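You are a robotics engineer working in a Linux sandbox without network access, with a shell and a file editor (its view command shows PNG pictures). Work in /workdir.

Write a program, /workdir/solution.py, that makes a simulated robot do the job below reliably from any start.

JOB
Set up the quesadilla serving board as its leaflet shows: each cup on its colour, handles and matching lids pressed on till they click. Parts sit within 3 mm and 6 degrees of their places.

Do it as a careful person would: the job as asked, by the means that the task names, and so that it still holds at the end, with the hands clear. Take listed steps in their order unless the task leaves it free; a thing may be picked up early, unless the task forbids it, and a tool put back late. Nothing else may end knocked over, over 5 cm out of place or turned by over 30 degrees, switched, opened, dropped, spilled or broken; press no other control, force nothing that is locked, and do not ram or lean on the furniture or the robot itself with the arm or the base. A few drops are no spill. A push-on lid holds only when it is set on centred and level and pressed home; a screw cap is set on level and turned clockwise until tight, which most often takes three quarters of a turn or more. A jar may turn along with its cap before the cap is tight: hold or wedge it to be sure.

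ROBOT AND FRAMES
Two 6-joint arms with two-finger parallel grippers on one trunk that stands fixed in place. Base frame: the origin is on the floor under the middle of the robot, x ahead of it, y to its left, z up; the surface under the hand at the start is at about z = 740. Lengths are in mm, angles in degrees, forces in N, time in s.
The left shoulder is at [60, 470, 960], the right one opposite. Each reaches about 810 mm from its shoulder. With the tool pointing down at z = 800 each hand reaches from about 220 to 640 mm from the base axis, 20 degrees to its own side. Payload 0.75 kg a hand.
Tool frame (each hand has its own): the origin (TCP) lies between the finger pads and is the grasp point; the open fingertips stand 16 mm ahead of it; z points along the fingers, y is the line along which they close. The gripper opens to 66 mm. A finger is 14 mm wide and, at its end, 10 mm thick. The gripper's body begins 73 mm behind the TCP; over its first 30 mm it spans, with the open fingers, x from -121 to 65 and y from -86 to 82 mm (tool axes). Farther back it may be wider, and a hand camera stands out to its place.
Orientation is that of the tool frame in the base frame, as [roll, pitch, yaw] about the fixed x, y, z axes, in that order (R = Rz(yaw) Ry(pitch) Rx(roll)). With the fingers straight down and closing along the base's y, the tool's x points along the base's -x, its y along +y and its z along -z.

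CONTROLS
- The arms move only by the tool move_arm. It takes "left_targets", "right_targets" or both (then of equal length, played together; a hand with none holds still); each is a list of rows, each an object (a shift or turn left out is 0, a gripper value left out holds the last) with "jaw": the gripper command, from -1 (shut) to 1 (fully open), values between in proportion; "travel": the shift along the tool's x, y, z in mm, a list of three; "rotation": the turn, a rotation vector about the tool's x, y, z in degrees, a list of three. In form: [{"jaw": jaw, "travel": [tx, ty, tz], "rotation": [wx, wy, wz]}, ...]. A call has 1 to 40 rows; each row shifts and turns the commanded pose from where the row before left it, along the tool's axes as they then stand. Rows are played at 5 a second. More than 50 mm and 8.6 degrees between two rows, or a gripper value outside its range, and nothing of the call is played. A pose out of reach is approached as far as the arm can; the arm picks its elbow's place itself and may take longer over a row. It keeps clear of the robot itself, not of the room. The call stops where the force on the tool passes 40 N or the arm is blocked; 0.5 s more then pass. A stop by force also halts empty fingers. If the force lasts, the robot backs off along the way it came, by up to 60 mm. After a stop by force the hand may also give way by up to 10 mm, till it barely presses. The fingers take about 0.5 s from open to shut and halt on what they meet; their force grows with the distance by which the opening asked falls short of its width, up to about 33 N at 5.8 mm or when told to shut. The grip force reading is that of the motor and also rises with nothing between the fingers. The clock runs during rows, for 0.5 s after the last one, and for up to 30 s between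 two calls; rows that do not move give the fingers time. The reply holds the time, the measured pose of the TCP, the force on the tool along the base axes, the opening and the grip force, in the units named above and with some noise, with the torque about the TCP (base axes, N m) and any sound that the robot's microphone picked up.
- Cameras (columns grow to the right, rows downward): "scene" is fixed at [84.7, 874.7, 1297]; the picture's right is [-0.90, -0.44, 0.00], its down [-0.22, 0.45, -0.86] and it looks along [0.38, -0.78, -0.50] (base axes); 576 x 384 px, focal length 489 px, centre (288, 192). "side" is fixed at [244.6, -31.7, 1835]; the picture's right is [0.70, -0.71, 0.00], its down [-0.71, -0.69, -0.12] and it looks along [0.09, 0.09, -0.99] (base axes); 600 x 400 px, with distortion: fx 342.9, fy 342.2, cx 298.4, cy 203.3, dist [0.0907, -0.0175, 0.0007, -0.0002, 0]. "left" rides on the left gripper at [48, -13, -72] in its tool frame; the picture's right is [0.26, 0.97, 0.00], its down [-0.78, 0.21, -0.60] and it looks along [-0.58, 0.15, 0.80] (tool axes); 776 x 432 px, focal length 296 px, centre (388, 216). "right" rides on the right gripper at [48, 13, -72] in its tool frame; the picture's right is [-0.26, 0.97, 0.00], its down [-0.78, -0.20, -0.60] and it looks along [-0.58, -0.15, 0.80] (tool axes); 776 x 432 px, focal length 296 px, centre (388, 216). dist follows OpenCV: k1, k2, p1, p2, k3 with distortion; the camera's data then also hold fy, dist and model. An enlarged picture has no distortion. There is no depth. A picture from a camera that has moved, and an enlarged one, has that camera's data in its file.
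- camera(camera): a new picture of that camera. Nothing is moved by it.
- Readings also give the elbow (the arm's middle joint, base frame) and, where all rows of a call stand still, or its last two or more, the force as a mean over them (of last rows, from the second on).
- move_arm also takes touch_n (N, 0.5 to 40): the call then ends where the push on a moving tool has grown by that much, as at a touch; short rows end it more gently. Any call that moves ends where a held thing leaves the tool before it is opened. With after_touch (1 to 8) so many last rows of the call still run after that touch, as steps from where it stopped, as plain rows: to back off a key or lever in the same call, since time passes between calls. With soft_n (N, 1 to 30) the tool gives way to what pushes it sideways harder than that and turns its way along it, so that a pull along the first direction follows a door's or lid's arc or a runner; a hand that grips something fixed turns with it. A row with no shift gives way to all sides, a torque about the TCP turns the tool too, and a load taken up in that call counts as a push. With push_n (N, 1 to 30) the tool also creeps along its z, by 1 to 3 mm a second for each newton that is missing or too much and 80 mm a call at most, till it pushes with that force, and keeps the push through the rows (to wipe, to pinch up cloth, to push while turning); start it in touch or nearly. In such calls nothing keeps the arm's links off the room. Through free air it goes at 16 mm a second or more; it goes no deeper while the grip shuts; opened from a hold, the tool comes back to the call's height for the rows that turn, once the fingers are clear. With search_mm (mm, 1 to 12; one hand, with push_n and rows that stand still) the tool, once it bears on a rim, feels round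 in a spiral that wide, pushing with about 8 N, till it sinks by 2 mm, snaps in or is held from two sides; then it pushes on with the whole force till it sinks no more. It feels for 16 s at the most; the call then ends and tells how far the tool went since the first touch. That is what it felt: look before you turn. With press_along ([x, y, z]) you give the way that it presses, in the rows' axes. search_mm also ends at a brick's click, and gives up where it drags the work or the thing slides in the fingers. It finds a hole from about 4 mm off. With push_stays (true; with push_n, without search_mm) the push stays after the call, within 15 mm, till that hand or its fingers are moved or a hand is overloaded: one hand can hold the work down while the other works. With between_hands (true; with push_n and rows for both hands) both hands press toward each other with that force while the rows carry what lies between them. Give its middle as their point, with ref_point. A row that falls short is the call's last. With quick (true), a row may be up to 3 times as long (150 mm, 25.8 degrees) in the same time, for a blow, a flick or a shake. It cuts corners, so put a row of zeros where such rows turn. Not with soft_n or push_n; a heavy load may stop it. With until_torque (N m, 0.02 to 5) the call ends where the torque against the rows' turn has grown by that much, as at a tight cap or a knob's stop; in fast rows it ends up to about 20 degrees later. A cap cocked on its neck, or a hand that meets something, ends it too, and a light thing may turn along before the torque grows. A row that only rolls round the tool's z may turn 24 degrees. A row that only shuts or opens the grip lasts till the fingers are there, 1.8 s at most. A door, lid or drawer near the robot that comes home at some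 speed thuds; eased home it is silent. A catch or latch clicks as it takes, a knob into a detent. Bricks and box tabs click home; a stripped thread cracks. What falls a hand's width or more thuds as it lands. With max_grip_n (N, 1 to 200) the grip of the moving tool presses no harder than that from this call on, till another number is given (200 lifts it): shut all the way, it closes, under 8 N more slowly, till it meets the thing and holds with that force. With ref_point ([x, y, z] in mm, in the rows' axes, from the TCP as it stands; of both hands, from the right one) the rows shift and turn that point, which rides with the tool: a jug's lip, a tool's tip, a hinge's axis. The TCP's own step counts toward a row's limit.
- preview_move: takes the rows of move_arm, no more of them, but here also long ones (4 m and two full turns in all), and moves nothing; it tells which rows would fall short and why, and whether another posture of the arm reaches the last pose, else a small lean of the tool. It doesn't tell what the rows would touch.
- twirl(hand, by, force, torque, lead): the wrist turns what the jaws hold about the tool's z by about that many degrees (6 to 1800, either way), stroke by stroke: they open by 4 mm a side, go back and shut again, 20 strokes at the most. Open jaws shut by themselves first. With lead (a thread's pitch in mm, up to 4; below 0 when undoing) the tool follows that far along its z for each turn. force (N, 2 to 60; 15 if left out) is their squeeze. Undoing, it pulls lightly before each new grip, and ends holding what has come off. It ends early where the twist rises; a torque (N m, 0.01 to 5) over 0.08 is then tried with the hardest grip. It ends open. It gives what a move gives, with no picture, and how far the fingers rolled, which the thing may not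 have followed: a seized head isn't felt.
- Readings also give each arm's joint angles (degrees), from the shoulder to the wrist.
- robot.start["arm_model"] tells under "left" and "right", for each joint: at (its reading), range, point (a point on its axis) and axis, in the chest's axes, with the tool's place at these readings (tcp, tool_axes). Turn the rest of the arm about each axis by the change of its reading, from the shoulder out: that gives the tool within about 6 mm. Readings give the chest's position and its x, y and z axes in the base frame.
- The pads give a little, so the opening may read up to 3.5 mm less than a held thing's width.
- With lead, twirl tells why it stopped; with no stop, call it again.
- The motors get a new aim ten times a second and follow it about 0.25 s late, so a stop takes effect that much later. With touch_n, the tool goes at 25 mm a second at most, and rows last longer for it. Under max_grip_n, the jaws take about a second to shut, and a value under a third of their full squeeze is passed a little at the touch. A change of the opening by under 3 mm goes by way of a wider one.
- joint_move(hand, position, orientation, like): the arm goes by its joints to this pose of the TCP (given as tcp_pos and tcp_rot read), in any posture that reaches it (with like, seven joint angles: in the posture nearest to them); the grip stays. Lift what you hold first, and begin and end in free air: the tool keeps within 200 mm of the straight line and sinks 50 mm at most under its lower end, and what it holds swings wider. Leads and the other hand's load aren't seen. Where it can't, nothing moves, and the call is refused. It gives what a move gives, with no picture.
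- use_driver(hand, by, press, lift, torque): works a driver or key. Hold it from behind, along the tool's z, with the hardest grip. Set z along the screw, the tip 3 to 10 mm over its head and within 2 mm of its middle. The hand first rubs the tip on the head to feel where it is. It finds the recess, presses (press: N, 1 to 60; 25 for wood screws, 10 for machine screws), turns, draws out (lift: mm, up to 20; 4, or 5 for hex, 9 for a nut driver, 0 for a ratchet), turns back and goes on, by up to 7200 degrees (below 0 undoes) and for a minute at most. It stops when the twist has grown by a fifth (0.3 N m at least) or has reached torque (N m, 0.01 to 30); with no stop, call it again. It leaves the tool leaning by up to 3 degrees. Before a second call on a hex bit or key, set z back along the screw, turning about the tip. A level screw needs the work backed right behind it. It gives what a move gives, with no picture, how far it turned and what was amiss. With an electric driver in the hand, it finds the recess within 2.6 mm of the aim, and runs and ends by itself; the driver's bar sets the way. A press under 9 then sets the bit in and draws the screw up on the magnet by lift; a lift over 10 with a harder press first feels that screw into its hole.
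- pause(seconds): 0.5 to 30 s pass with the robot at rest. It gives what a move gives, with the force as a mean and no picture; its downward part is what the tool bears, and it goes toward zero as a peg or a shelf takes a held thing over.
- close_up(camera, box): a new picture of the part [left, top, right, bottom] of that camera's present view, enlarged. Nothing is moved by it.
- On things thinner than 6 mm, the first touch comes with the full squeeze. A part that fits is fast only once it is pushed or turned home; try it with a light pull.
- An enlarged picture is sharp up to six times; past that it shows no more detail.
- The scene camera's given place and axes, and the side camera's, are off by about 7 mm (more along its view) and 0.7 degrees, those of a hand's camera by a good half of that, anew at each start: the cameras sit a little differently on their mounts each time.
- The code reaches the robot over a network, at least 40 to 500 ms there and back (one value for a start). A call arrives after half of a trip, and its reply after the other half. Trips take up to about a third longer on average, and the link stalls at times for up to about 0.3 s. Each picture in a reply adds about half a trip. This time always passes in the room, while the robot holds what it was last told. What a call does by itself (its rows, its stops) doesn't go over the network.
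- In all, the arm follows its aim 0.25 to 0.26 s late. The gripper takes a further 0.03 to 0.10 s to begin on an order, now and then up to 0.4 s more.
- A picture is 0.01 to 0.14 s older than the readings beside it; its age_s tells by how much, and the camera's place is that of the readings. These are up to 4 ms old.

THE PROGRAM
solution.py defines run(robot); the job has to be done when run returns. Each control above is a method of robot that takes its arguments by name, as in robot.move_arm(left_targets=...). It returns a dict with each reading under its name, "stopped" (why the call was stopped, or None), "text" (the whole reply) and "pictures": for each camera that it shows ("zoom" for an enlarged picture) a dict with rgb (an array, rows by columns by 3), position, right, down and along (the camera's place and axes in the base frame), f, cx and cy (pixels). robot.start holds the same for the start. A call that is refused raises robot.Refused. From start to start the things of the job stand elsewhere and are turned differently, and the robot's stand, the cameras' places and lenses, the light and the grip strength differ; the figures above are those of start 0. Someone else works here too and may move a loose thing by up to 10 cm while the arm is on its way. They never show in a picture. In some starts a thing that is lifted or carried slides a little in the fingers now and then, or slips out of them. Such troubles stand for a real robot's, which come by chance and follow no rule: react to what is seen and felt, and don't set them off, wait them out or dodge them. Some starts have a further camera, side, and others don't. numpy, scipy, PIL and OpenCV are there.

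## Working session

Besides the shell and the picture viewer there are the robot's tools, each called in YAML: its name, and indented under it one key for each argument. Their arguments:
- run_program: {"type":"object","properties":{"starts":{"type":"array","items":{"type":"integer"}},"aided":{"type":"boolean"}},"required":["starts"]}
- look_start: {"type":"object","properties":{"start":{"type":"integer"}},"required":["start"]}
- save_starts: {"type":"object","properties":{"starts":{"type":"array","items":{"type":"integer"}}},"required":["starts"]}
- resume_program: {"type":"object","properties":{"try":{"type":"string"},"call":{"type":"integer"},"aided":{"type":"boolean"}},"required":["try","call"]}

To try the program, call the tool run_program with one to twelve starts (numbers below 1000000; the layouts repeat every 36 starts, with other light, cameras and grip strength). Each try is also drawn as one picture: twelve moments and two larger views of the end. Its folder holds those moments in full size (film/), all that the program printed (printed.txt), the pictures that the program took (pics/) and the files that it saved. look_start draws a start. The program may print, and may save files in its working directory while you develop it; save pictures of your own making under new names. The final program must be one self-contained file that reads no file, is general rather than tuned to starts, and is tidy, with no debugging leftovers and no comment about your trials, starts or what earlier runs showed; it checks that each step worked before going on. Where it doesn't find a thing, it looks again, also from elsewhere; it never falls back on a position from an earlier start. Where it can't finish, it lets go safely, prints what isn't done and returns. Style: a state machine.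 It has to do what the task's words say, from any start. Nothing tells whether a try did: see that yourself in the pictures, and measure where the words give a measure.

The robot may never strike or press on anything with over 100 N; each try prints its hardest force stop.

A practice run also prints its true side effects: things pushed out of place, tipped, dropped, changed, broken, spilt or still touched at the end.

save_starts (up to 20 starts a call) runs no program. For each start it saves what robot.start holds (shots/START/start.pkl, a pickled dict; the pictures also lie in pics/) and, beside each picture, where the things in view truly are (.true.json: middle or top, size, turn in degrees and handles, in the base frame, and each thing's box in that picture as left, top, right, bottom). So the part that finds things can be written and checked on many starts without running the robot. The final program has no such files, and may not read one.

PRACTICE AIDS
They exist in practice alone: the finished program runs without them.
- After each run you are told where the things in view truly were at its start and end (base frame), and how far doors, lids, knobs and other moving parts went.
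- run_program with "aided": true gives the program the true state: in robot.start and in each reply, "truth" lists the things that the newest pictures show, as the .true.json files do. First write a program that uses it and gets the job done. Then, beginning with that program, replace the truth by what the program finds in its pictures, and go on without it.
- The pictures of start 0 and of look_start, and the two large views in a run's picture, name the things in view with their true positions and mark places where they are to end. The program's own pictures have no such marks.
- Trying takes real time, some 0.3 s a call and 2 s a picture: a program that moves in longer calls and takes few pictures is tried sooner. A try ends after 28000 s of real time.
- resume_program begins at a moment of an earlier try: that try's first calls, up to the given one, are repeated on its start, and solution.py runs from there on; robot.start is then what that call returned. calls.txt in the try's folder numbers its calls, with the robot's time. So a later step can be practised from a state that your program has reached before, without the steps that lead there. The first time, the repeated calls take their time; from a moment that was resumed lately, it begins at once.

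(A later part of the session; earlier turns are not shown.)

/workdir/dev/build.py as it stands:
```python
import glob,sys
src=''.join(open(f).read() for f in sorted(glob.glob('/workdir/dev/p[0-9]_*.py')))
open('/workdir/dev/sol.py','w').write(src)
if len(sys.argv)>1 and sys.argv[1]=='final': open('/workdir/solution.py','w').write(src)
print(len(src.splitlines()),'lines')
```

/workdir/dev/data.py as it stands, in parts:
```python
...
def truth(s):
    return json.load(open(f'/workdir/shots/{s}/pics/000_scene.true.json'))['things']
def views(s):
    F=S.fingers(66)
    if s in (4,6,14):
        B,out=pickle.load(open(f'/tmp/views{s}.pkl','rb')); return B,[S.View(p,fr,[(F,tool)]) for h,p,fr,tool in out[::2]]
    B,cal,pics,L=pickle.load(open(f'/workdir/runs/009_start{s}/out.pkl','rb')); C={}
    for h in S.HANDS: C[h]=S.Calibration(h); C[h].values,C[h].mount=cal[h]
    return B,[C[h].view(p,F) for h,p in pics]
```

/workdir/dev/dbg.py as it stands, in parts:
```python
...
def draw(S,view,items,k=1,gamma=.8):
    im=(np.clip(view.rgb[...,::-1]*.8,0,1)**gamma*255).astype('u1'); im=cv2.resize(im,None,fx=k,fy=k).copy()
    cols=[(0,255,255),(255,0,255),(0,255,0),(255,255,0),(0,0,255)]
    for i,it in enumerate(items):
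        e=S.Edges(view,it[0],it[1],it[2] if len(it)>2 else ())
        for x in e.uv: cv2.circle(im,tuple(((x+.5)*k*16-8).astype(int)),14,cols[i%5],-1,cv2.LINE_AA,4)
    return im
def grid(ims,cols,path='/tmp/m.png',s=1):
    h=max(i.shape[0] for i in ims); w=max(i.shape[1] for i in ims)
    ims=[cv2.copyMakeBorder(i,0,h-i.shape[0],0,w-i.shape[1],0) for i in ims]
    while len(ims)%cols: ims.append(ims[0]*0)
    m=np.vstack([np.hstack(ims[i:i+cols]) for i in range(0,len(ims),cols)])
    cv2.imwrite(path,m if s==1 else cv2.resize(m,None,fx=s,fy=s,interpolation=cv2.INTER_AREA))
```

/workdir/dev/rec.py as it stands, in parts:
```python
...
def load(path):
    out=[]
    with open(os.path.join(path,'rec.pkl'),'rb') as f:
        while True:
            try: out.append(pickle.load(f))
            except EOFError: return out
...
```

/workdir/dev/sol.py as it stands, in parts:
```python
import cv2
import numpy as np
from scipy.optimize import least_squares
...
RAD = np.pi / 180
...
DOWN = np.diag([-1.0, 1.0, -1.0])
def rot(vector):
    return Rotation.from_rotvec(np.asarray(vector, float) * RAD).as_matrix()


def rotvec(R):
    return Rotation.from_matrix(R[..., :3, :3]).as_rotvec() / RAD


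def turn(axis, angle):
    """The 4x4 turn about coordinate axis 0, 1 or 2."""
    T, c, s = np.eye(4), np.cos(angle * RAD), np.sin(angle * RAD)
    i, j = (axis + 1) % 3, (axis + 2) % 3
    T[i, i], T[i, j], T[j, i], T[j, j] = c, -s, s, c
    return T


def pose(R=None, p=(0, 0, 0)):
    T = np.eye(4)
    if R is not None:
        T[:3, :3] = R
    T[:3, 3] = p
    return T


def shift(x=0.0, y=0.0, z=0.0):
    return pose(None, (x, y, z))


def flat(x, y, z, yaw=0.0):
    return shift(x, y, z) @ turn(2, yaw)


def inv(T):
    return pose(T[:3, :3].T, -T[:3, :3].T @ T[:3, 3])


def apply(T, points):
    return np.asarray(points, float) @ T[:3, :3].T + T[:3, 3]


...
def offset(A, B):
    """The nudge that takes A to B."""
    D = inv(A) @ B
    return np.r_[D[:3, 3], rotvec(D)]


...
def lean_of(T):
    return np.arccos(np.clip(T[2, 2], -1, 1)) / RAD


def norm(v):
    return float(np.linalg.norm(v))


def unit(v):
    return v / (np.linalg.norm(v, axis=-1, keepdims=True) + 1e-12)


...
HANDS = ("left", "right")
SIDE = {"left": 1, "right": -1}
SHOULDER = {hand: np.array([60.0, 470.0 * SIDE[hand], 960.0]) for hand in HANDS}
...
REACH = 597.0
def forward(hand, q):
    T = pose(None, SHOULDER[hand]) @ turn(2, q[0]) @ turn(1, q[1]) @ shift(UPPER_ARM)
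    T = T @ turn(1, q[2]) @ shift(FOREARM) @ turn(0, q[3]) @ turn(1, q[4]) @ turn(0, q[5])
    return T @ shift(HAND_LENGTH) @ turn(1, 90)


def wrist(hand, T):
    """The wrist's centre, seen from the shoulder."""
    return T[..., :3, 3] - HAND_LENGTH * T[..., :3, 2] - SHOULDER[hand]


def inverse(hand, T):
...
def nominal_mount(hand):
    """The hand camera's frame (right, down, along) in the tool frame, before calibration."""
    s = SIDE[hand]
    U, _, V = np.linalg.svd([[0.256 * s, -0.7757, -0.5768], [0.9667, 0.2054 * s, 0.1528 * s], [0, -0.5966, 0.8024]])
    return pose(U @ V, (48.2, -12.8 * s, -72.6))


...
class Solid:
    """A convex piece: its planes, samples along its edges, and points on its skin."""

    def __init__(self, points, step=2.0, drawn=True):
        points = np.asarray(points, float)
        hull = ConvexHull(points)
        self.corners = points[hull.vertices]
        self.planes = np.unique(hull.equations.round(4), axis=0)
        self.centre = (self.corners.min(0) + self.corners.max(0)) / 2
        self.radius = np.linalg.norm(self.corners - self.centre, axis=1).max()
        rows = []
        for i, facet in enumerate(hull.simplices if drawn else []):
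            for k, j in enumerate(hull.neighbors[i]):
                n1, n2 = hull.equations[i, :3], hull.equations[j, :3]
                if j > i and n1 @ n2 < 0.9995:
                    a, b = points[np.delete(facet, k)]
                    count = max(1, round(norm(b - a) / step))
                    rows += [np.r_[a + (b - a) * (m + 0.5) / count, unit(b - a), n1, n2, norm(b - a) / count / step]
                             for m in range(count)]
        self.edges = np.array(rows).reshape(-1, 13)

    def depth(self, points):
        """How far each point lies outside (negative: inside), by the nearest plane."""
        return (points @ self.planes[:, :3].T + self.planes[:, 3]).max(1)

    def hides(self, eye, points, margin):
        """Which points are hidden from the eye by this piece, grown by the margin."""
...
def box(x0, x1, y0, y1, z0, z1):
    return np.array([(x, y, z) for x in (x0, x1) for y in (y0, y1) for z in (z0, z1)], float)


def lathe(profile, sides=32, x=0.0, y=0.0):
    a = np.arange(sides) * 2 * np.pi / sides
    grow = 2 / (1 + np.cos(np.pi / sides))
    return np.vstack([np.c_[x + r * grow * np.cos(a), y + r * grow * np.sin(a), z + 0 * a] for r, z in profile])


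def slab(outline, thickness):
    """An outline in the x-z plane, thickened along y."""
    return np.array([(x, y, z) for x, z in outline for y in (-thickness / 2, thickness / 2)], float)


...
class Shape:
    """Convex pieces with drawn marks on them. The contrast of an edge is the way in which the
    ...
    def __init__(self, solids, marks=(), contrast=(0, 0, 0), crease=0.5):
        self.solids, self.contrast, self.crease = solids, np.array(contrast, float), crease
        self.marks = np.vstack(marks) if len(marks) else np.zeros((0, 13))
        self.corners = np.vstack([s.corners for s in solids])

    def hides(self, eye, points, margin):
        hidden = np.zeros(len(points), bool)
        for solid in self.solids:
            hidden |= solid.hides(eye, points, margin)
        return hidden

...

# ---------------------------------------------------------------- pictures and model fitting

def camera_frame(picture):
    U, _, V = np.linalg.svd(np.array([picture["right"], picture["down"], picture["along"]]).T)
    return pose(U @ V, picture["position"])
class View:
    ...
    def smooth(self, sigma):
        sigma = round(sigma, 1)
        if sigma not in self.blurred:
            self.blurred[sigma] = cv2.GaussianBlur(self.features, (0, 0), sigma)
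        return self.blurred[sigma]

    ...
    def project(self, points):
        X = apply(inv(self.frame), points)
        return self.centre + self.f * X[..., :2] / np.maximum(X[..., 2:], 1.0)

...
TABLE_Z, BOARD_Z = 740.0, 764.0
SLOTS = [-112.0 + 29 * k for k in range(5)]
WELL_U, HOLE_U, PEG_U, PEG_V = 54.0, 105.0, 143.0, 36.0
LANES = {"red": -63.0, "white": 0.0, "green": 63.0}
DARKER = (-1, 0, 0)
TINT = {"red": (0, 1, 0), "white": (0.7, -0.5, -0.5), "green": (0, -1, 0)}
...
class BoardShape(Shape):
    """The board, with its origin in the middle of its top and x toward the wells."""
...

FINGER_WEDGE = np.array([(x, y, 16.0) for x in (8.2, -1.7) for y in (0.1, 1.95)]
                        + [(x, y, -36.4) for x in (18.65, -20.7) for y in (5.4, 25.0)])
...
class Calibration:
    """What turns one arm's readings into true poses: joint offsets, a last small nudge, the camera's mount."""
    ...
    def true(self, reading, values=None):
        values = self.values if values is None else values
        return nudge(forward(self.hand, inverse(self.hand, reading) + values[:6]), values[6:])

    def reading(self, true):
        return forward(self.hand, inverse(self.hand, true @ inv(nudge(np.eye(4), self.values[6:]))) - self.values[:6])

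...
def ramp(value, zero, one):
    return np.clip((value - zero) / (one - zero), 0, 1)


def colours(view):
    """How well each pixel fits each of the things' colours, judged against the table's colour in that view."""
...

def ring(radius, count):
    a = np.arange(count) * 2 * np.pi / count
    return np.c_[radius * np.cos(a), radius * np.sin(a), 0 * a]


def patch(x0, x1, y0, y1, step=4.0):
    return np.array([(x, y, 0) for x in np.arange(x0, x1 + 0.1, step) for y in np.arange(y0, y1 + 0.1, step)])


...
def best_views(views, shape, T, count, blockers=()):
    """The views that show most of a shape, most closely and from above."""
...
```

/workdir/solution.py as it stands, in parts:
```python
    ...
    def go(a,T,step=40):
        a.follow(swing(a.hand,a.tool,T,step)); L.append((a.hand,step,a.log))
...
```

```bash
cd /workdir/dev; python - <<'E'
import re
s=open('p1_geom.py').read()
s=s.replace('''        self.edges = np.array(rows).reshape(-1, 13)

    def depth''','''        self.edges = np.array(rows).reshape(-1, 13)
        ends = points[np.vstack([hull.simplices[:, :2], hull.simplices[:, 1:], hull.simplices[:, ::2]])]
        self.skin = np.vstack([np.linspace(a, b, 2 + int(norm(b - a) / 3)) for a, b in ends])

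    def depth''')
s=s.replace('''        self.corners = np.vstack([s.corners for s in solids])
''','''        self.corners = np.vstack([s.corners for s in solids])
        skin = np.vstack([s.skin for s in solids])
        self.skin = skin[np.unique(np.floor(skin / 3), axis=0, return_index=True)[1]]
''')
s=s.replace('''

# ---------------------------------------------------------------- pictures and model fitting
''','''

class Group:
    """Shapes that stand fixed to each other, each with its pose in the group's frame."""

    def __init__(self, members):
        self.members = members
        self.corners = np.vstack([apply(T, shape.corners) for shape, T in members])

    def outline(self, eye):
        found = []
        for i, (shape, T) in enumerate(self.members):
            marks = shape.outline(apply(inv(T), eye))
            marks = np.c_[apply(T, marks[:, :3]), marks[:, 3:6] @ T[:3, :3].T, marks[:, 6:9] @ T[:3, :3].T, marks[:, 9:]]
            found.append(np.c_[marks, np.full(len(marks), i)])
        marks = np.vstack(found)
        for i, (shape, T) in enumerate(self.members):
            back = inv(T)
            marks = marks[~shape.hides(apply(back, eye), apply(back, marks[:, :3]), 0.3) | (marks[:, 13] == i)]
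        return marks[:, :13]


# ---------------------------------------------------------------- pictures and model fitting
''')
open('p1_geom.py','w').write(s)

s=open('p2_shapes.py').read()
s=s[:s.index('FINGER_WEDGE =')]
s+='''def cup_shape(colour):
    return Shape([Solid(lathe([(19.8, 0), (24.2, 20), (26, 32.8), (25.3, 33.8)]))], contrast=TINT[colour])


def lid_shape(colour):
    return Shape([Solid(lathe([(26.3, 5.2), (26.3, 8.9), (25.6, 9.6)])), Solid(lathe([(7.3, 9.6), (7.3, 20)], 16), 1.5),
                  Solid(lathe([(8.1, 20), (8.1, 24), (7.1, 25)], 16), 1.5)], contrast=TINT[colour])


def handle_shape():
    bar = np.vstack([box(-49.3, 49.3, -4.4, 4.4, 29.4, 36.1), box(-47.3, 47.3, -6.4, 6.4, 29.4, 36.1),
                     box(-47.3, 47.3, -4.4, 4.4, 27.4, 38.1)])
    posts = [Solid(lathe([(7.5, 0), (7.5, 27.4)], 16, x)) for x in (-PEG_V, PEG_V)]
    return Shape([Solid(bar)] + posts, contrast=DARKER, crease=0)


def divider_shape():
    corner = [(30.4 + 11.6 * np.cos(a), 34.4 + 11.6 * np.sin(a)) for a in np.linspace(0, np.pi / 2, 5)]
    plate = [(side * x, z) for side in (1, -1) for x, z in corner + [(42, 12)]]
    return Shape([Solid(slab(plate, 6)), Solid(box(-25, 25, -3, 3, 0, 12))], crease=0.7)


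def spoon_shape():
    return Shape([Solid(lathe([(4, 0), (4, 55.5)], 12), 1.5),
                  Solid(slab(ring(1, 20)[:, :2] * (11.7, 16.2) + (0, 67.8), 3.4), 1.5)], crease=0.7)


def quesadilla_shape():
    arc = ring(1, 24)[:13, :2] * (51.7, 47) + (0, 5)
    filling = [np.r_[a[0] + t * (b - a)[0], side * 4.7, a[1] + t * (b - a)[1], np.insert(unit(b - a), 1, 0), 0, -side, 0, 0, 0, 1, 1]
               for side in (1, -1) for a, b in zip(arc, arc[1:]) for t in (1 / 6, 3 / 6, 5 / 6)]
    return Shape([Solid(slab(list(arc) + [(49.7, 0), (-49.7, 0)], 15))], [np.array(filling)], crease=0)


FINGER_WEDGE = np.array([(x, y, 16.0) for x in (8.2, -1.7) for y in (0.1, 1.95)]
                        + [(x, y, -36.4) for x in (18.65, -20.7) for y in (5.4, 25.0)])
FINGER_ROOT = np.array([(x, y, z) for x, z, y0, y1 in ((18, -36, 5, 25), (-21, -36, 5, 25), (25, -46, 6, 30),
                                                       (28, -58, 6, 32), (25, -75, 6, 34), (-32, -60, 6, 32),
                                                       (-32, -75, 6, 34)) for y in (y0, y1)], float)
FINGERTIP = np.array([3.3, 0.0, 16.0])
FINGER = [Solid(FINGER_WEDGE), Solid(FINGER_ROOT)]
HAND_BODY = [Solid(box(*sides), drawn=False) for sides in ((-122, -30, -28, 28, -140, -92), (-32, 32, -86, 86, -115, -73),
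                                                           (30, 66, -32, 32, -105, -68), (-45, 45, -45, 45, -230, -110))]


@functools.lru_cache(maxsize=None)
def fingers(opening, drawn=False):
    return Shape([Solid((piece + (0, opening / 2, 0)) * (1, side, 1), 1.0, drawn and piece is FINGER_WEDGE)
                  for side in (1, -1) for piece in (FINGER_WEDGE, FINGER_ROOT)], contrast=DARKER, crease=0)


class Kind:
    """A sort of part. Its origin is the middle of its foot, and x is its long axis. It is gripped across y
    at grip_z, where it is so wide, with the jaws open by spare more; it enters its seat by depth."""

    def __init__(self, name, shape, colour=None, width=0.0, grip_z=0.0, spare=0.0, squeeze=0.0, depth=0.0, round_=False):
        self.name, self.shape, self.colour, self.round = name, shape, colour, round_
        self.title = f"{colour} {name}" if round_ else name
        self.width, self.grip_z, self.spare, self.squeeze, self.depth = width, grip_z, spare, squeeze, depth
        self.height = shape.corners[:, 2].max()
        self.turns = range(0, 360, 15) if round_ else (0, 180)


BOARD = Kind("board", BoardShape())
RACK = Kind("rack", Shape([Solid(box(-72.4, 72.4, -96.5, 48.7, 0, 18))], crease=0.7), "grey")
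HANDLE = Kind("handle", handle_shape(), "black", 12.8, 33, 18, 200, 10)
DIVIDER = Kind("divider", divider_shape(), None, 6, 32, 12, 200, 12)
SPOON = Kind("spoon", spoon_shape(), None, 3.4, 68, 16, 200, 14)
QUESADILLA = Kind("quesadilla", quesadilla_shape(), "orange", 15, 44, 10, 15, 34)
CUPS = {c: Kind("cup", cup_shape(c), c, 52, 29, 14, 20, 10, True) for c in LANES}
LIDS = {c: Kind("lid", lid_shape(c), c, 16, 19, 18, 200, 5.2, True) for c in LANES}
RACK_SEATS = ([(DIVIDER, flat(30 * k - 60, 0, 6, 90)) for k in range(5)]
              + [(SPOON, flat(50 * k - 50, -80, 4)) for k in range(3)])
LEAFLET_STEPS = [
    [(HANDLE, flat(u, 0, 0, 90)) for u in (-PEG_U, PEG_U)],
    [(DIVIDER, flat(u, 0, -12, 90)) for u in SLOTS],
    [(CUPS[c], flat(WELL_U, v, -10)) for c, v in LANES.items()],
    [(LIDS[c], flat(WELL_U, v, 18.6)) for c, v in LANES.items()],
    [(SPOON, flat(HOLE_U, v, -14)) for v in LANES.values()],
    [(QUESADILLA, flat(u + 14.5, 0, 0, 90)) for u in SLOTS[:4]],
]


class Thing:
    """Something in the room. If it stands in a carrier (the board or the rack), it moves with that."""

    def __init__(self, kind, local, carrier=None):
        self.kind, self.local, self.carrier = kind, local, carrier

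    @property
    def T(self):
        return self.carrier.T @ self.local if self.carrier else self.local

    def put(self, T, carrier=None):
        self.carrier, self.local = carrier, inv(carrier.T) @ T if carrier else T
'''
open('p2_shapes.py','w').write(s)

s=open('p3_seeing.py').read()
a=s.index('def ring('); b=s.index('def patch(')
ringsrc=s[a:b]; s=s[:a]+s[b:]
open('p3_seeing.py','w').write(s)
s=open('p1_geom.py').read()
s=s.replace('def lathe(',ringsrc+'def lathe(')
s=s.replace('import cv2\n','import functools\n\nimport cv2\n',1)
open('p1_geom.py','w').write(s)
E
python build.py; time python -c "
import sol as S
for k in [S.BOARD,S.RACK,S.HANDLE,S.DIVIDER,S.SPOON,S.QUESADILLA,S.CUPS['red'],S.LIDS['red']]: print(k.name,len(k.shape.skin),k.height)
import time; t=time.time(); S.fingers(30); print(time.time()-t)"; cat /workdir/runs/009_start9/calls.txt | head -20
```

```text
856 lines
board 1268 0.0
rack 672 18.0
handle 760 38.1
divider 443 46.0
spoon 316 84.0
quesadilla 580 52.0
cup 906 33.8
lid 660 25.0
0.016623735427856445
1 0.9 s joint_move
2 3.7 s move_arm
3 4.5 s joint_move
4 7.7 s move_arm
5 11.1 s move_arm
6 11.2 s camera
7 17.6 s move_arm
8 17.7 s camera
9 21.3 s move_arm
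10 21.4 s camera
11 26.1 s move_arm
12 26.2 s camera
13 29.4 s move_arm
14 29.5 s camera
15 32.5 s move_arm
16 32.6 s camera
17 35.6 s move_arm
18 35.7 s camera
19 37.6 s move_arm
20 37.7 s camera
real	0m2.130s
user	0m2.217s
sys	0m0.119s
```

```bash
cd /workdir/dev; cat > p4_arm.py <<'E'


# ---------------------------------------------------------------- moving an arm

LIMITS = np.array([[-100, -75, 18.5, -150, 12, -170], [100, 80, 160, 150, 120, 170]], float)
WIDE_OPEN = 66.0
CLEAR_Z = 848.0


class Trouble(Exception):
    """A step did not go as it should."""


def can_reach(hand, T):
    if norm(wrist(hand, T)) > REACH:
        return False
    q = inverse(hand, T)
    return bool((q > LIMITS[0]).all() and (q < LIMITS[1]).all())


def drawn_in(hand, T, spare=0.0):
    """The pose, drawn level toward the shoulder as far as is needed to reach it."""
    w = wrist(hand, T)
    room = np.sqrt(max((REACH - spare) ** 2 - w[2] ** 2, 1.0))
    return shift(*(w[:2] * min(0.0, room / norm(w[:2]) - 1))) @ T


def heading(hand, point):
    way = np.asarray(point, float) - SHOULDER[hand]
    return np.arctan2(way[1], way[0]) / RAD


def parked(hand):
    point = (340, 500 * SIDE[hand], 1030)
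    return flat(*point, heading(hand, point)) @ pose(DOWN)


def peering(hand, point, distance, yaw=0.0, lean=0.0):
    """A pose from which the hand's camera sees a point, clear of the fingers. The line of sight is turned
    by yaw from the arm's heading and leans by lean, and also outward as far as the arm needs."""
    sight = turn(2, yaw) @ turn(1, -lean) @ pose(DOWN) @ shift(z=-distance) @ turn(1, 14) @ shift(*-nominal_mount(hand)[:3, 3])
    for outward in range(0, 60, 3):
        T = flat(*point, heading(hand, point)) @ turn(1, -outward) @ sight
        if can_reach(hand, T):
            return T
    return None


def line(A, B, step, twist=0.0):
    """Poses from after A up to B. The twist is the part of the turn that is made about the upright."""
    rest = rotvec(inv(A) @ turn(2, -twist) @ B)
    count = int(max(1, np.ceil(max(norm(B[:3, 3] - A[:3, 3]) / step, (abs(twist) + norm(rest)) / (0.2 * step)))))
    return [pose(turn(2, twist * t)[:3, :3] @ A[:3, :3] @ rot(rest * t), A[:3, 3] + t * (B[:3, 3] - A[:3, 3]))
            for t in np.arange(1, count + 1) / count]


def swing(hand, A, B, step):
    """A way from A to B that turns the wrist the way round on which it stays within its range."""
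    qa, qb = inverse(hand, A), inverse(hand, B)
    near = (qb[0] - qa[0]) - (qb[5] - qa[5])
    D = B[:3, :3] @ A[:3, :3].T
    twist = np.arctan2(D[1, 0] - D[0, 1], D[0, 0] + D[1, 1]) / RAD
    twist += 360 * round((near - twist) / 360)
    return [drawn_in(hand, T, -4.0) for T in line(A, B, step, twist)]


class Arm:
    """One arm. Poses given to it are true ones. Its joints stick, so each is commanded ahead of
    where it is to come to rest, by a lead that depends on the way it moves and is learnt on the go."""

    def __init__(self, robot, hand):
        self.robot, self.hand, self.calibration = robot, hand, Calibration(hand)
        self.leads = np.array([[-0.15, -2.5, -0.4, -0.25, -0.25, -0.25], [0.15, -0.35, 0.2, 0.25, 0.25, 0.25]])
        self.bias, self.load = np.zeros(3), None
        self.take(robot.start)
        self.command, self.anchored = self.reading, False

    def take(self, reply):
        self.reply, self.opening = reply, reply[self.hand + "_opening"]
        turned = Rotation.from_euler("xyz", reply[self.hand + "_tcp_rot"], degrees=True).as_matrix()
        self.reading = pose(turned, reply[self.hand + "_tcp_pos"] + self.bias)

    @property
    def tool(self):
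        return self.calibration.true(self.reading)

    def look(self):
        self.picture = self.robot.camera(camera=self.hand)["pictures"][self.hand]
        view = self.calibration.view(self.picture, fingers(round(self.opening)))
        self.bias = self.bias + np.clip(0.2 * (view.reading - self.reading)[:3, 3], -0.05, 0.05)
        self.reading = view.reading
        return view

    def play(self, rows, **options):
        for first in range(0, len(rows), 40):
            self.take(self.robot.move_arm(**{self.hand + "_targets": rows[first:first + 40]}, **options))
            if self.reply["stopped"] or "push_n" in options:
                self.command, self.anchored = self.reading, False
                break
        return self.reply["stopped"]

    def follow(self, poses, rest=1, jaws=None, learn=True, **options):
        """Moves through the poses, one in each row."""
        start = q = inverse(self.hand, self.reading)
        lead, ways, rows = inverse(self.hand, self.command) - q, np.zeros(6), []
        for T in poses:
            target = inverse(self.hand, self.calibration.reading(T))
            moves = np.abs(target - q) > 0.03
            start = np.where(moves & (np.sign(target - q) != ways), q, start)
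            ways, q = np.where(moves, np.sign(target - q), ways), np.where(moves, target, q)
            lead = np.where(ways == 0, lead, np.where(ways > 0, self.leads[1], self.leads[0]))
            for command in line(self.command, forward(self.hand, target + lead), 42.0):
                step, self.command = offset(self.command, command), command
                rows.append({"travel": step[:3].tolist(), "rotation": step[3:].tolist()})
        if jaws is not None:
            rows[0]["jaw"] = jaw_value(jaws)
        if self.play(rows + [{}] * rest, **options):
            raise Trouble(f"the {self.hand} arm was stopped: {self.reply['stopped']}")
        if learn:
            self.learn(start, ways, target, lead)

    def learn(self, start, ways, target, lead):
        reached = inverse(self.hand, self.reading)
        for j in np.flatnonzero(ways):
            side, short = int(ways[j] > 0), target[j] - reached[j]
            if (reached[j] - start[j]) * ways[j] > 0.05 or short * ways[j] > 0.08:
                self.leads[side, j] = lead[j] + np.clip(short, -1.0, 1.0)

    def move(self, T, step, **options):
        self.follow(line(self.tool, T, step), **options)

    def travel(self, T, jaws=None):
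        """Goes to a pose, over all that stands on the table."""
        points = np.vstack([FINGER_WEDGE] + [solid.corners for solid in HAND_BODY]
                           + ([apply(self.load.local, self.load.kind.shape.corners)] if self.load else []))
        A, step = self.tool, 30.0 if self.load else 40.0
        up, over = (drawn_in(self.hand, shift(z=max(0.0, CLEAR_Z - apply(P, points)[:, 2].min())) @ P, -4.0) for P in (A, T))
        if not self.anchored:
            self.follow(line(A, up, step), learn=False)
            self.anchor()
            A = up = self.tool
        way = line(A, up, step) + swing(self.hand, up, over, step) + [over] + line(over, T, 0.7 * step)
        self.follow(way, rest=2, jaws=jaws)

    def anchor(self):
        """Makes the commanded pose known again."""
        self.command = drawn_in(self.hand, self.command, 3.0)
        angles = Rotation.from_matrix(self.command[:3, :3]).as_euler("xyz", degrees=True)
        self.take(self.robot.joint_move(hand=self.hand, position=self.command[:3, 3].tolist(), orientation=angles.tolist(),
                                        like=list(self.reply[self.hand + "_joint angles"])))
        self.anchored = True

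    def set_jaws(self, opening, squeeze=200.0):
        self.play([{"jaw": jaw_value(opening)}, {}], max_grip_n=squeeze)


def jaw_value(opening):
    return float(np.clip(2 * opening / WIDE_OPEN - 1, -1, 1))
E
cat > p5_plan.py <<'E'


# ---------------------------------------------------------------- planning grips

class Room:
    """The things as obstacles for the hand."""

    def __init__(self, things):
        self.cloud = np.vstack([apply(thing.T, thing.kind.shape.skin) for thing in things])
        self.slabs = [(thing.kind.shape.solids[0], inv(thing.T)) for thing in things if thing.kind in (BOARD, RACK)]

    def gap(self, solids, points, corners):
        gaps = [solid.depth(points).min(initial=99.0) for solid in solids] + [corners[:, 2].min() - TABLE_Z]
        return min(gaps + [slab_.depth(apply(back, corners)).min() for slab_, back in self.slabs])

    def crowding(self, T, opening):
        """A cost for how near the fingers and the hand's body come to things."""
        points = apply(inv(T), self.cloud[np.linalg.norm(self.cloud - T[:3, 3], axis=1) < 190])
        mirrored = np.c_[points[:, 0], np.abs(points[:, 1]) - opening / 2, points[:, 2]]
        finger = self.gap(FINGER, mirrored[np.abs(points[:, 0]) < 45], apply(T, fingers(round(opening)).corners))
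        corners = apply(T, np.vstack([solid.corners for solid in HAND_BODY]))
        body = self.gap(HAND_BODY, points[points[:, 2] < -45], corners)
        if finger < 0.5 or body < 3:
            return np.inf
        at_leaflet = (corners[:, 0] - 0.3 * (corners[:, 2] - TABLE_Z)).max() - 700
        return (6 * ramp(finger, 6, 0) ** 2 + 6 * ramp(body, 16, 2) ** 2 + 8 * ramp(at_leaflet, 0, 50) ** 2
                + 3 * ramp(corners[:, 2].min(), 785, 755))


def grip_pose(kind, lean, tip=0.0):
    """The tool in a part's frame. It leans about the line along which the jaws close; if it also tips
    about the part's long axis, the closing jaws turn the part that much."""
    return shift(z=kind.grip_z) @ turn(0, tip) @ turn(1, -lean) @ pose(DOWN) @ shift(*((0, 0, 7) - FINGERTIP))


def strain(hand, T):
    """A cost for how near to its limits the arm comes at a pose and while lifting from it."""
    if not (can_reach(hand, T) and can_reach(hand, shift(z=45) @ T)):
        return np.inf
    q = inverse(hand, T)
    return 1.5 * ramp(norm(wrist(hand, T)), 560, REACH) ** 2 + (q[5] / 150) ** 4 + (q[3] / 110) ** 4 + ramp(q[4], 40, 12)


def stance(room, hand, kind, T, grips):
    """The cheapest way to hold a part that is at a pose: its cost, and the tool's pose in the part's frame.
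    grips lists such poses with their costs; the part's symmetry adds more."""
    options = [(cost + strain(hand, T @ turn(2, yaw) @ G), turn(2, yaw) @ G) for cost, G in grips for yaw in kind.turns]
    best = (np.inf, None)
    for cost, G in sorted(options, key=lambda option: option[0]):
        if cost >= best[0]:
            break
        cost += room.crowding(T @ G, min(kind.width + kind.spare, WIDE_OPEN))
        if cost < best[0]:
            best = (cost, G)
    return best


Carry = collections.namedtuple("Carry", "cost hand grip held")
NO_CARRY = Carry(np.inf, None, None, None)


def plan_carry(room, kind, source, target, free_standing, limit=np.inf):
    """The cheapest way for one hand to take a part from one pose to another."""
    best = NO_CARRY
    tips = (0, 10, -10, 20, -20, 30, -30) if free_standing and not kind.round else (0,)
    for lean in sorted(range(0 if kind.round else -56, 57, 8), key=abs):
        base = (lean / 25) ** 2
        for hand in HANDS:
            if base < min(best.cost, limit):
                held = grip_pose(kind, lean)
                cost = base + stance(room, hand, kind, target, [(0.0, held)])[0]
                if cost < min(best.cost, limit):
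                    more, grip = stance(room, hand, kind, source, [(abs(tip) / 5, grip_pose(kind, lean, tip)) for tip in tips])
                    if cost + more < min(best.cost, limit):
                        best = Carry(cost + more, hand, grip, held)
    return best
E
sed -i 's/^import functools/import collections\nimport functools/' p1_geom.py
python - <<'E'
s=open('/workdir/dev/p2_shapes.py').read()
s=s.replace('''        self.skin = np''','XX')
open('/workdir/dev/p2_shapes.py','w').write(s)
s=open('/workdir/dev/p1_geom.py').read()
s=s.replace('''        ends = points[np.vstack([hull.simplices[:, :2], hull.simplices[:, 1:], hull.simplices[:, ::2]])]
        self.skin = np.vstack([np.linspace(a, b, 2 + int(norm(b - a) / 3)) for a, b in ends])
''','''        self.struts = points[np.vstack([hull.simplices[:, :2], hull.simplices[:, 1:], hull.simplices[:, ::2]])]
''')
s=s.replace('''        skin = np.vstack([s.skin for s in solids])
        self.skin = skin[np.unique(np.floor(skin / 3), axis=0, return_index=True)[1]]
''','''
    @functools.cached_property
    def skin(self):
        """Points on the surface, about 3 mm apart along the edges."""
        points = np.vstack([np.linspace(a, b, 2 + int(norm(b - a) / 3)) for s in self.solids for a, b in s.struts])
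        return points[np.unique(np.floor(points / 3), axis=0, return_index=True)[1]]
''')
s=s.replace('"""A convex piece: its planes, samples along its edges, and points on its skin."""','"""A convex piece: its corners, its planes, and samples along its edges."""')
open('/workdir/dev/p1_geom.py','w').write(s)
E
python build.py
cat > /tmp/a.py <<'E'
import sys,time; sys.path.insert(0,'/workdir/dev')
from sol import *; import data
np.set_printoptions(suppress=True,precision=1,linewidth=200)
def world(s):
    T=data.truth(s); b=[t for t in T if 'board' in t['name']][0]
    board=Thing(BOARD,flat(*b['centre'][:2],764,b['yaw']))
    d=np.array([t['centre'][:2]+[t['yaw']] for t in T if t['name']=='divider']).mean(0)
    rack=Thing(RACK,flat(d[0],d[1],740,d[2]))
    parts=[Thing(k,L,rack) for k,L in RACK_SEATS]
    for t in T:
        if t['name']=='toasted quesadilla': parts.append(Thing(QUESADILLA,flat(*t['centre'][:2],t['foot_top_z'][0],t['yaw']+90)))
        for n,c in (('salsa','red'),('sour','white'),('guac','green')):
            if t['name'].startswith(n): parts.append(Thing(CUPS[c],flat(*t['centre'][:2],740)))
    return board,rack,parts
if __name__=='__main__':
  for s in range(20):
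    board,rack,parts=world(s); t=time.time(); out=[]
    for step in LEAFLET_STEPS:
        o=[]
        for kind,L in step[::-1]:
            c=[p for p in parts if p.kind is kind and p.carrier is not board]
            if not c: parts.append(Thing(kind,L,board)); continue
            plans=[(plan_carry(Room([board,rack]+[q for q in parts if q is not p]),kind,p.T,board.T@L,p.carrier is None and p.T[2,3]<742),p) for p in c]
            pl,p=min(plans,key=lambda x:x[0].cost)
            o.append('--' if pl.hand is None else '%s%d/%.0f'%(pl.hand[0],180-lean_of(pl.held),pl.cost)); p.put(board.T@L,board)
        if o: out.append(step[0][0].name[:3]+' '+' '.join(o))
    print(s,board.T[:2,3],' | '.join(out),'%.0fs'%(time.time()-t))
E
cp /tmp/a.py /workdir/dev/tworld.py; python tworld.py
```

```text
984 lines
0 [411. 115.] div l0/0 l0/0 l0/0 l0/0 l0/1 | cup r24/3 r16/1 r16/0 | spo l16/1 l32/2 l40/3 | que l0/2 -- -- -- 4s
1 [389. -75.] div l40/10 l16/3 l7/1 l0/0 l0/1 | cup r0/0 r24/1 r0/0 | spo r32/2 r40/4 l40/4 | que l32/6 -- -- -- 5s
2 [381. -93.] div -- l24/5 l7/1 l7/0 l0/1 | cup r0/0 r32/2 r0/0 | spo r32/2 r40/4 l40/5 | que r32/6 -- -- -- 5s
3 [395. -80.] div l40/13 l16/3 l7/1 l0/0 l0/1 | cup r0/0 r16/1 r0/0 | spo r32/2 r40/4 l40/5 | que r32/5 -- -- -- 5s
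4 [386. 115.] div l0/0 l0/0 l0/0 l0/0 l0/1 | cup l16/1 r16/1 l24/1 | spo l24/1 l32/2 l40/4 | que l0/2 -- -- -- 3s
5 [398.  77.] div l0/0 l0/0 l0/0 l0/0 l0/1 | cup r16/1 r24/1 r0/0 | spo l24/2 l16/1 l0/0 | que l0/2 -- -- -- 3s
6 [412.  18.] div l7/0 l0/0 l0/0 l0/0 l0/1 | cup r7/0 r0/0 r0/0 | spo l40/5 l32/2 l16/2 | que l0/2 -- -- -- 3s
7 [388. 127.] div l0/0 l0/0 l0/0 l0/0 l0/1 | cup l24/1 r32/2 r16/0 | spo l16/1 l24/1 l32/2 | que l0/2 -- -- -- 3s
8 [424.  83.] div l0/0 l0/0 l0/0 l0/0 l0/1 | cup r24/1 l40/4 r7/0 | spo l32/2 l16/1 l7/0 | que l0/2 -- -- -- 3s
9 [425.  54.] div l0/0 l0/0 l0/0 l0/0 l0/1 | cup r16/1 r40/5 r0/0 | spo l32/3 l24/2 l16/1 | que l0/2 -- -- -- 3s
10 [399. -68.] div l32/6 l16/3 l7/1 l0/0 l0/1 | cup r0/0 r24/1 r0/0 | spo r24/1 r40/3 l40/4 | que l24/6 -- -- -- 5s
11 [379.  26.] div l0/0 l0/0 l0/0 l0/0 l0/1 | cup r7/0 r7/0 r32/2 | spo l32/3 l24/2 l16/1 | que l0/2 -- -- -- 4s
12 [388. -94.] div -- l24/6 l7/2 l7/0 l0/1 | cup r0/0 r7/0 r0/0 | spo r32/2 r48/5 l48/5 | que l40/7 -- -- -- 5s
13 [392.  23.] div l0/0 l0/0 l0/0 l0/0 l0/1 | cup r7/0 r0/0 r24/1 | spo l32/3 l24/2 l24/2 | que l0/2 -- -- -- 4s
14 [396.  14.] div l0/0 l7/1 l16/3 l32/10 -- | cup r7/1 r16/2 r24/2 | spo l0/0 l0/0 l16/1 | que l0/2 -- -- -- 4s
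15 [404.  29.] div l0/0 l0/0 l0/0 l0/0 l0/1 | cup r16/1 r7/0 r24/1 | spo l40/4 l24/2 l16/1 | que l0/2 -- -- -- 3s
16 [387.  12.] div l0/0 l0/0 l0/0 l0/0 l0/1 | cup r7/0 r7/0 r0/0 | spo l40/4 l24/2 l16/2 | que l0/2 -- -- -- 3s
17 [376.  32.] div l0/0 l0/0 l0/0 l0/0 l0/1 | cup r7/0 r7/0 r0/0 | spo l32/2 l24/2 l16/1 | que l0/2 -- -- -- 4s
18 [389. -28.] div l7/1 l7/0 l0/0 l0/0 l0/1 | cup r0/0 r7/0 r0/0 | spo r40/3 l32/3 l32/2 | que l7/3 -- -- -- 4s
19 [ 434. -129.] div -- -- -- l24/6 l16/5 | cup r0/0 r0/0 r16/1 | spo r24/1 r32/3 r48/6 | que r32/5 -- -- -- 4s
```

```bash
cd /workdir/dev; cat > /tmp/a.py <<'E'
import sys; sys.path.insert(0,'/workdir/dev')
from sol import *; import data, dbg, sol as S
ims=[]
for s in (4,6,14,9,13):
    B,V=data.views(s)
    for t in [t for t in data.truth(s) if t['name']=='toasted quesadilla'][:4]:
        T=flat(*t['centre'][:2],t['foot_top_z'][0],t['yaw']+90)
        v=best_views(V,QUESADILLA.shape,T,1)
        if not v: continue
        v=v[0]; c=v.project(apply(T,[[0,0,30]]))[0].astype(int)
        a=dbg.draw(S,v,[]); o=(colours(v)['orange']*255).astype('u1')[...,None].repeat(3,2)
        f=v.smooth(.8); y=np.clip(f[...,2]*250,0,255).astype('u1')[...,None].repeat(3,2)
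        cr=lambda im: cv2.getRectSubPix(im,(150,150),tuple(map(float,c)))
        ims.append(np.hstack([cr(a),cr(o),cr(y)]))
dbg.grid(ims,4)
E
python /tmp/a.py
```

```text
(no output)
```

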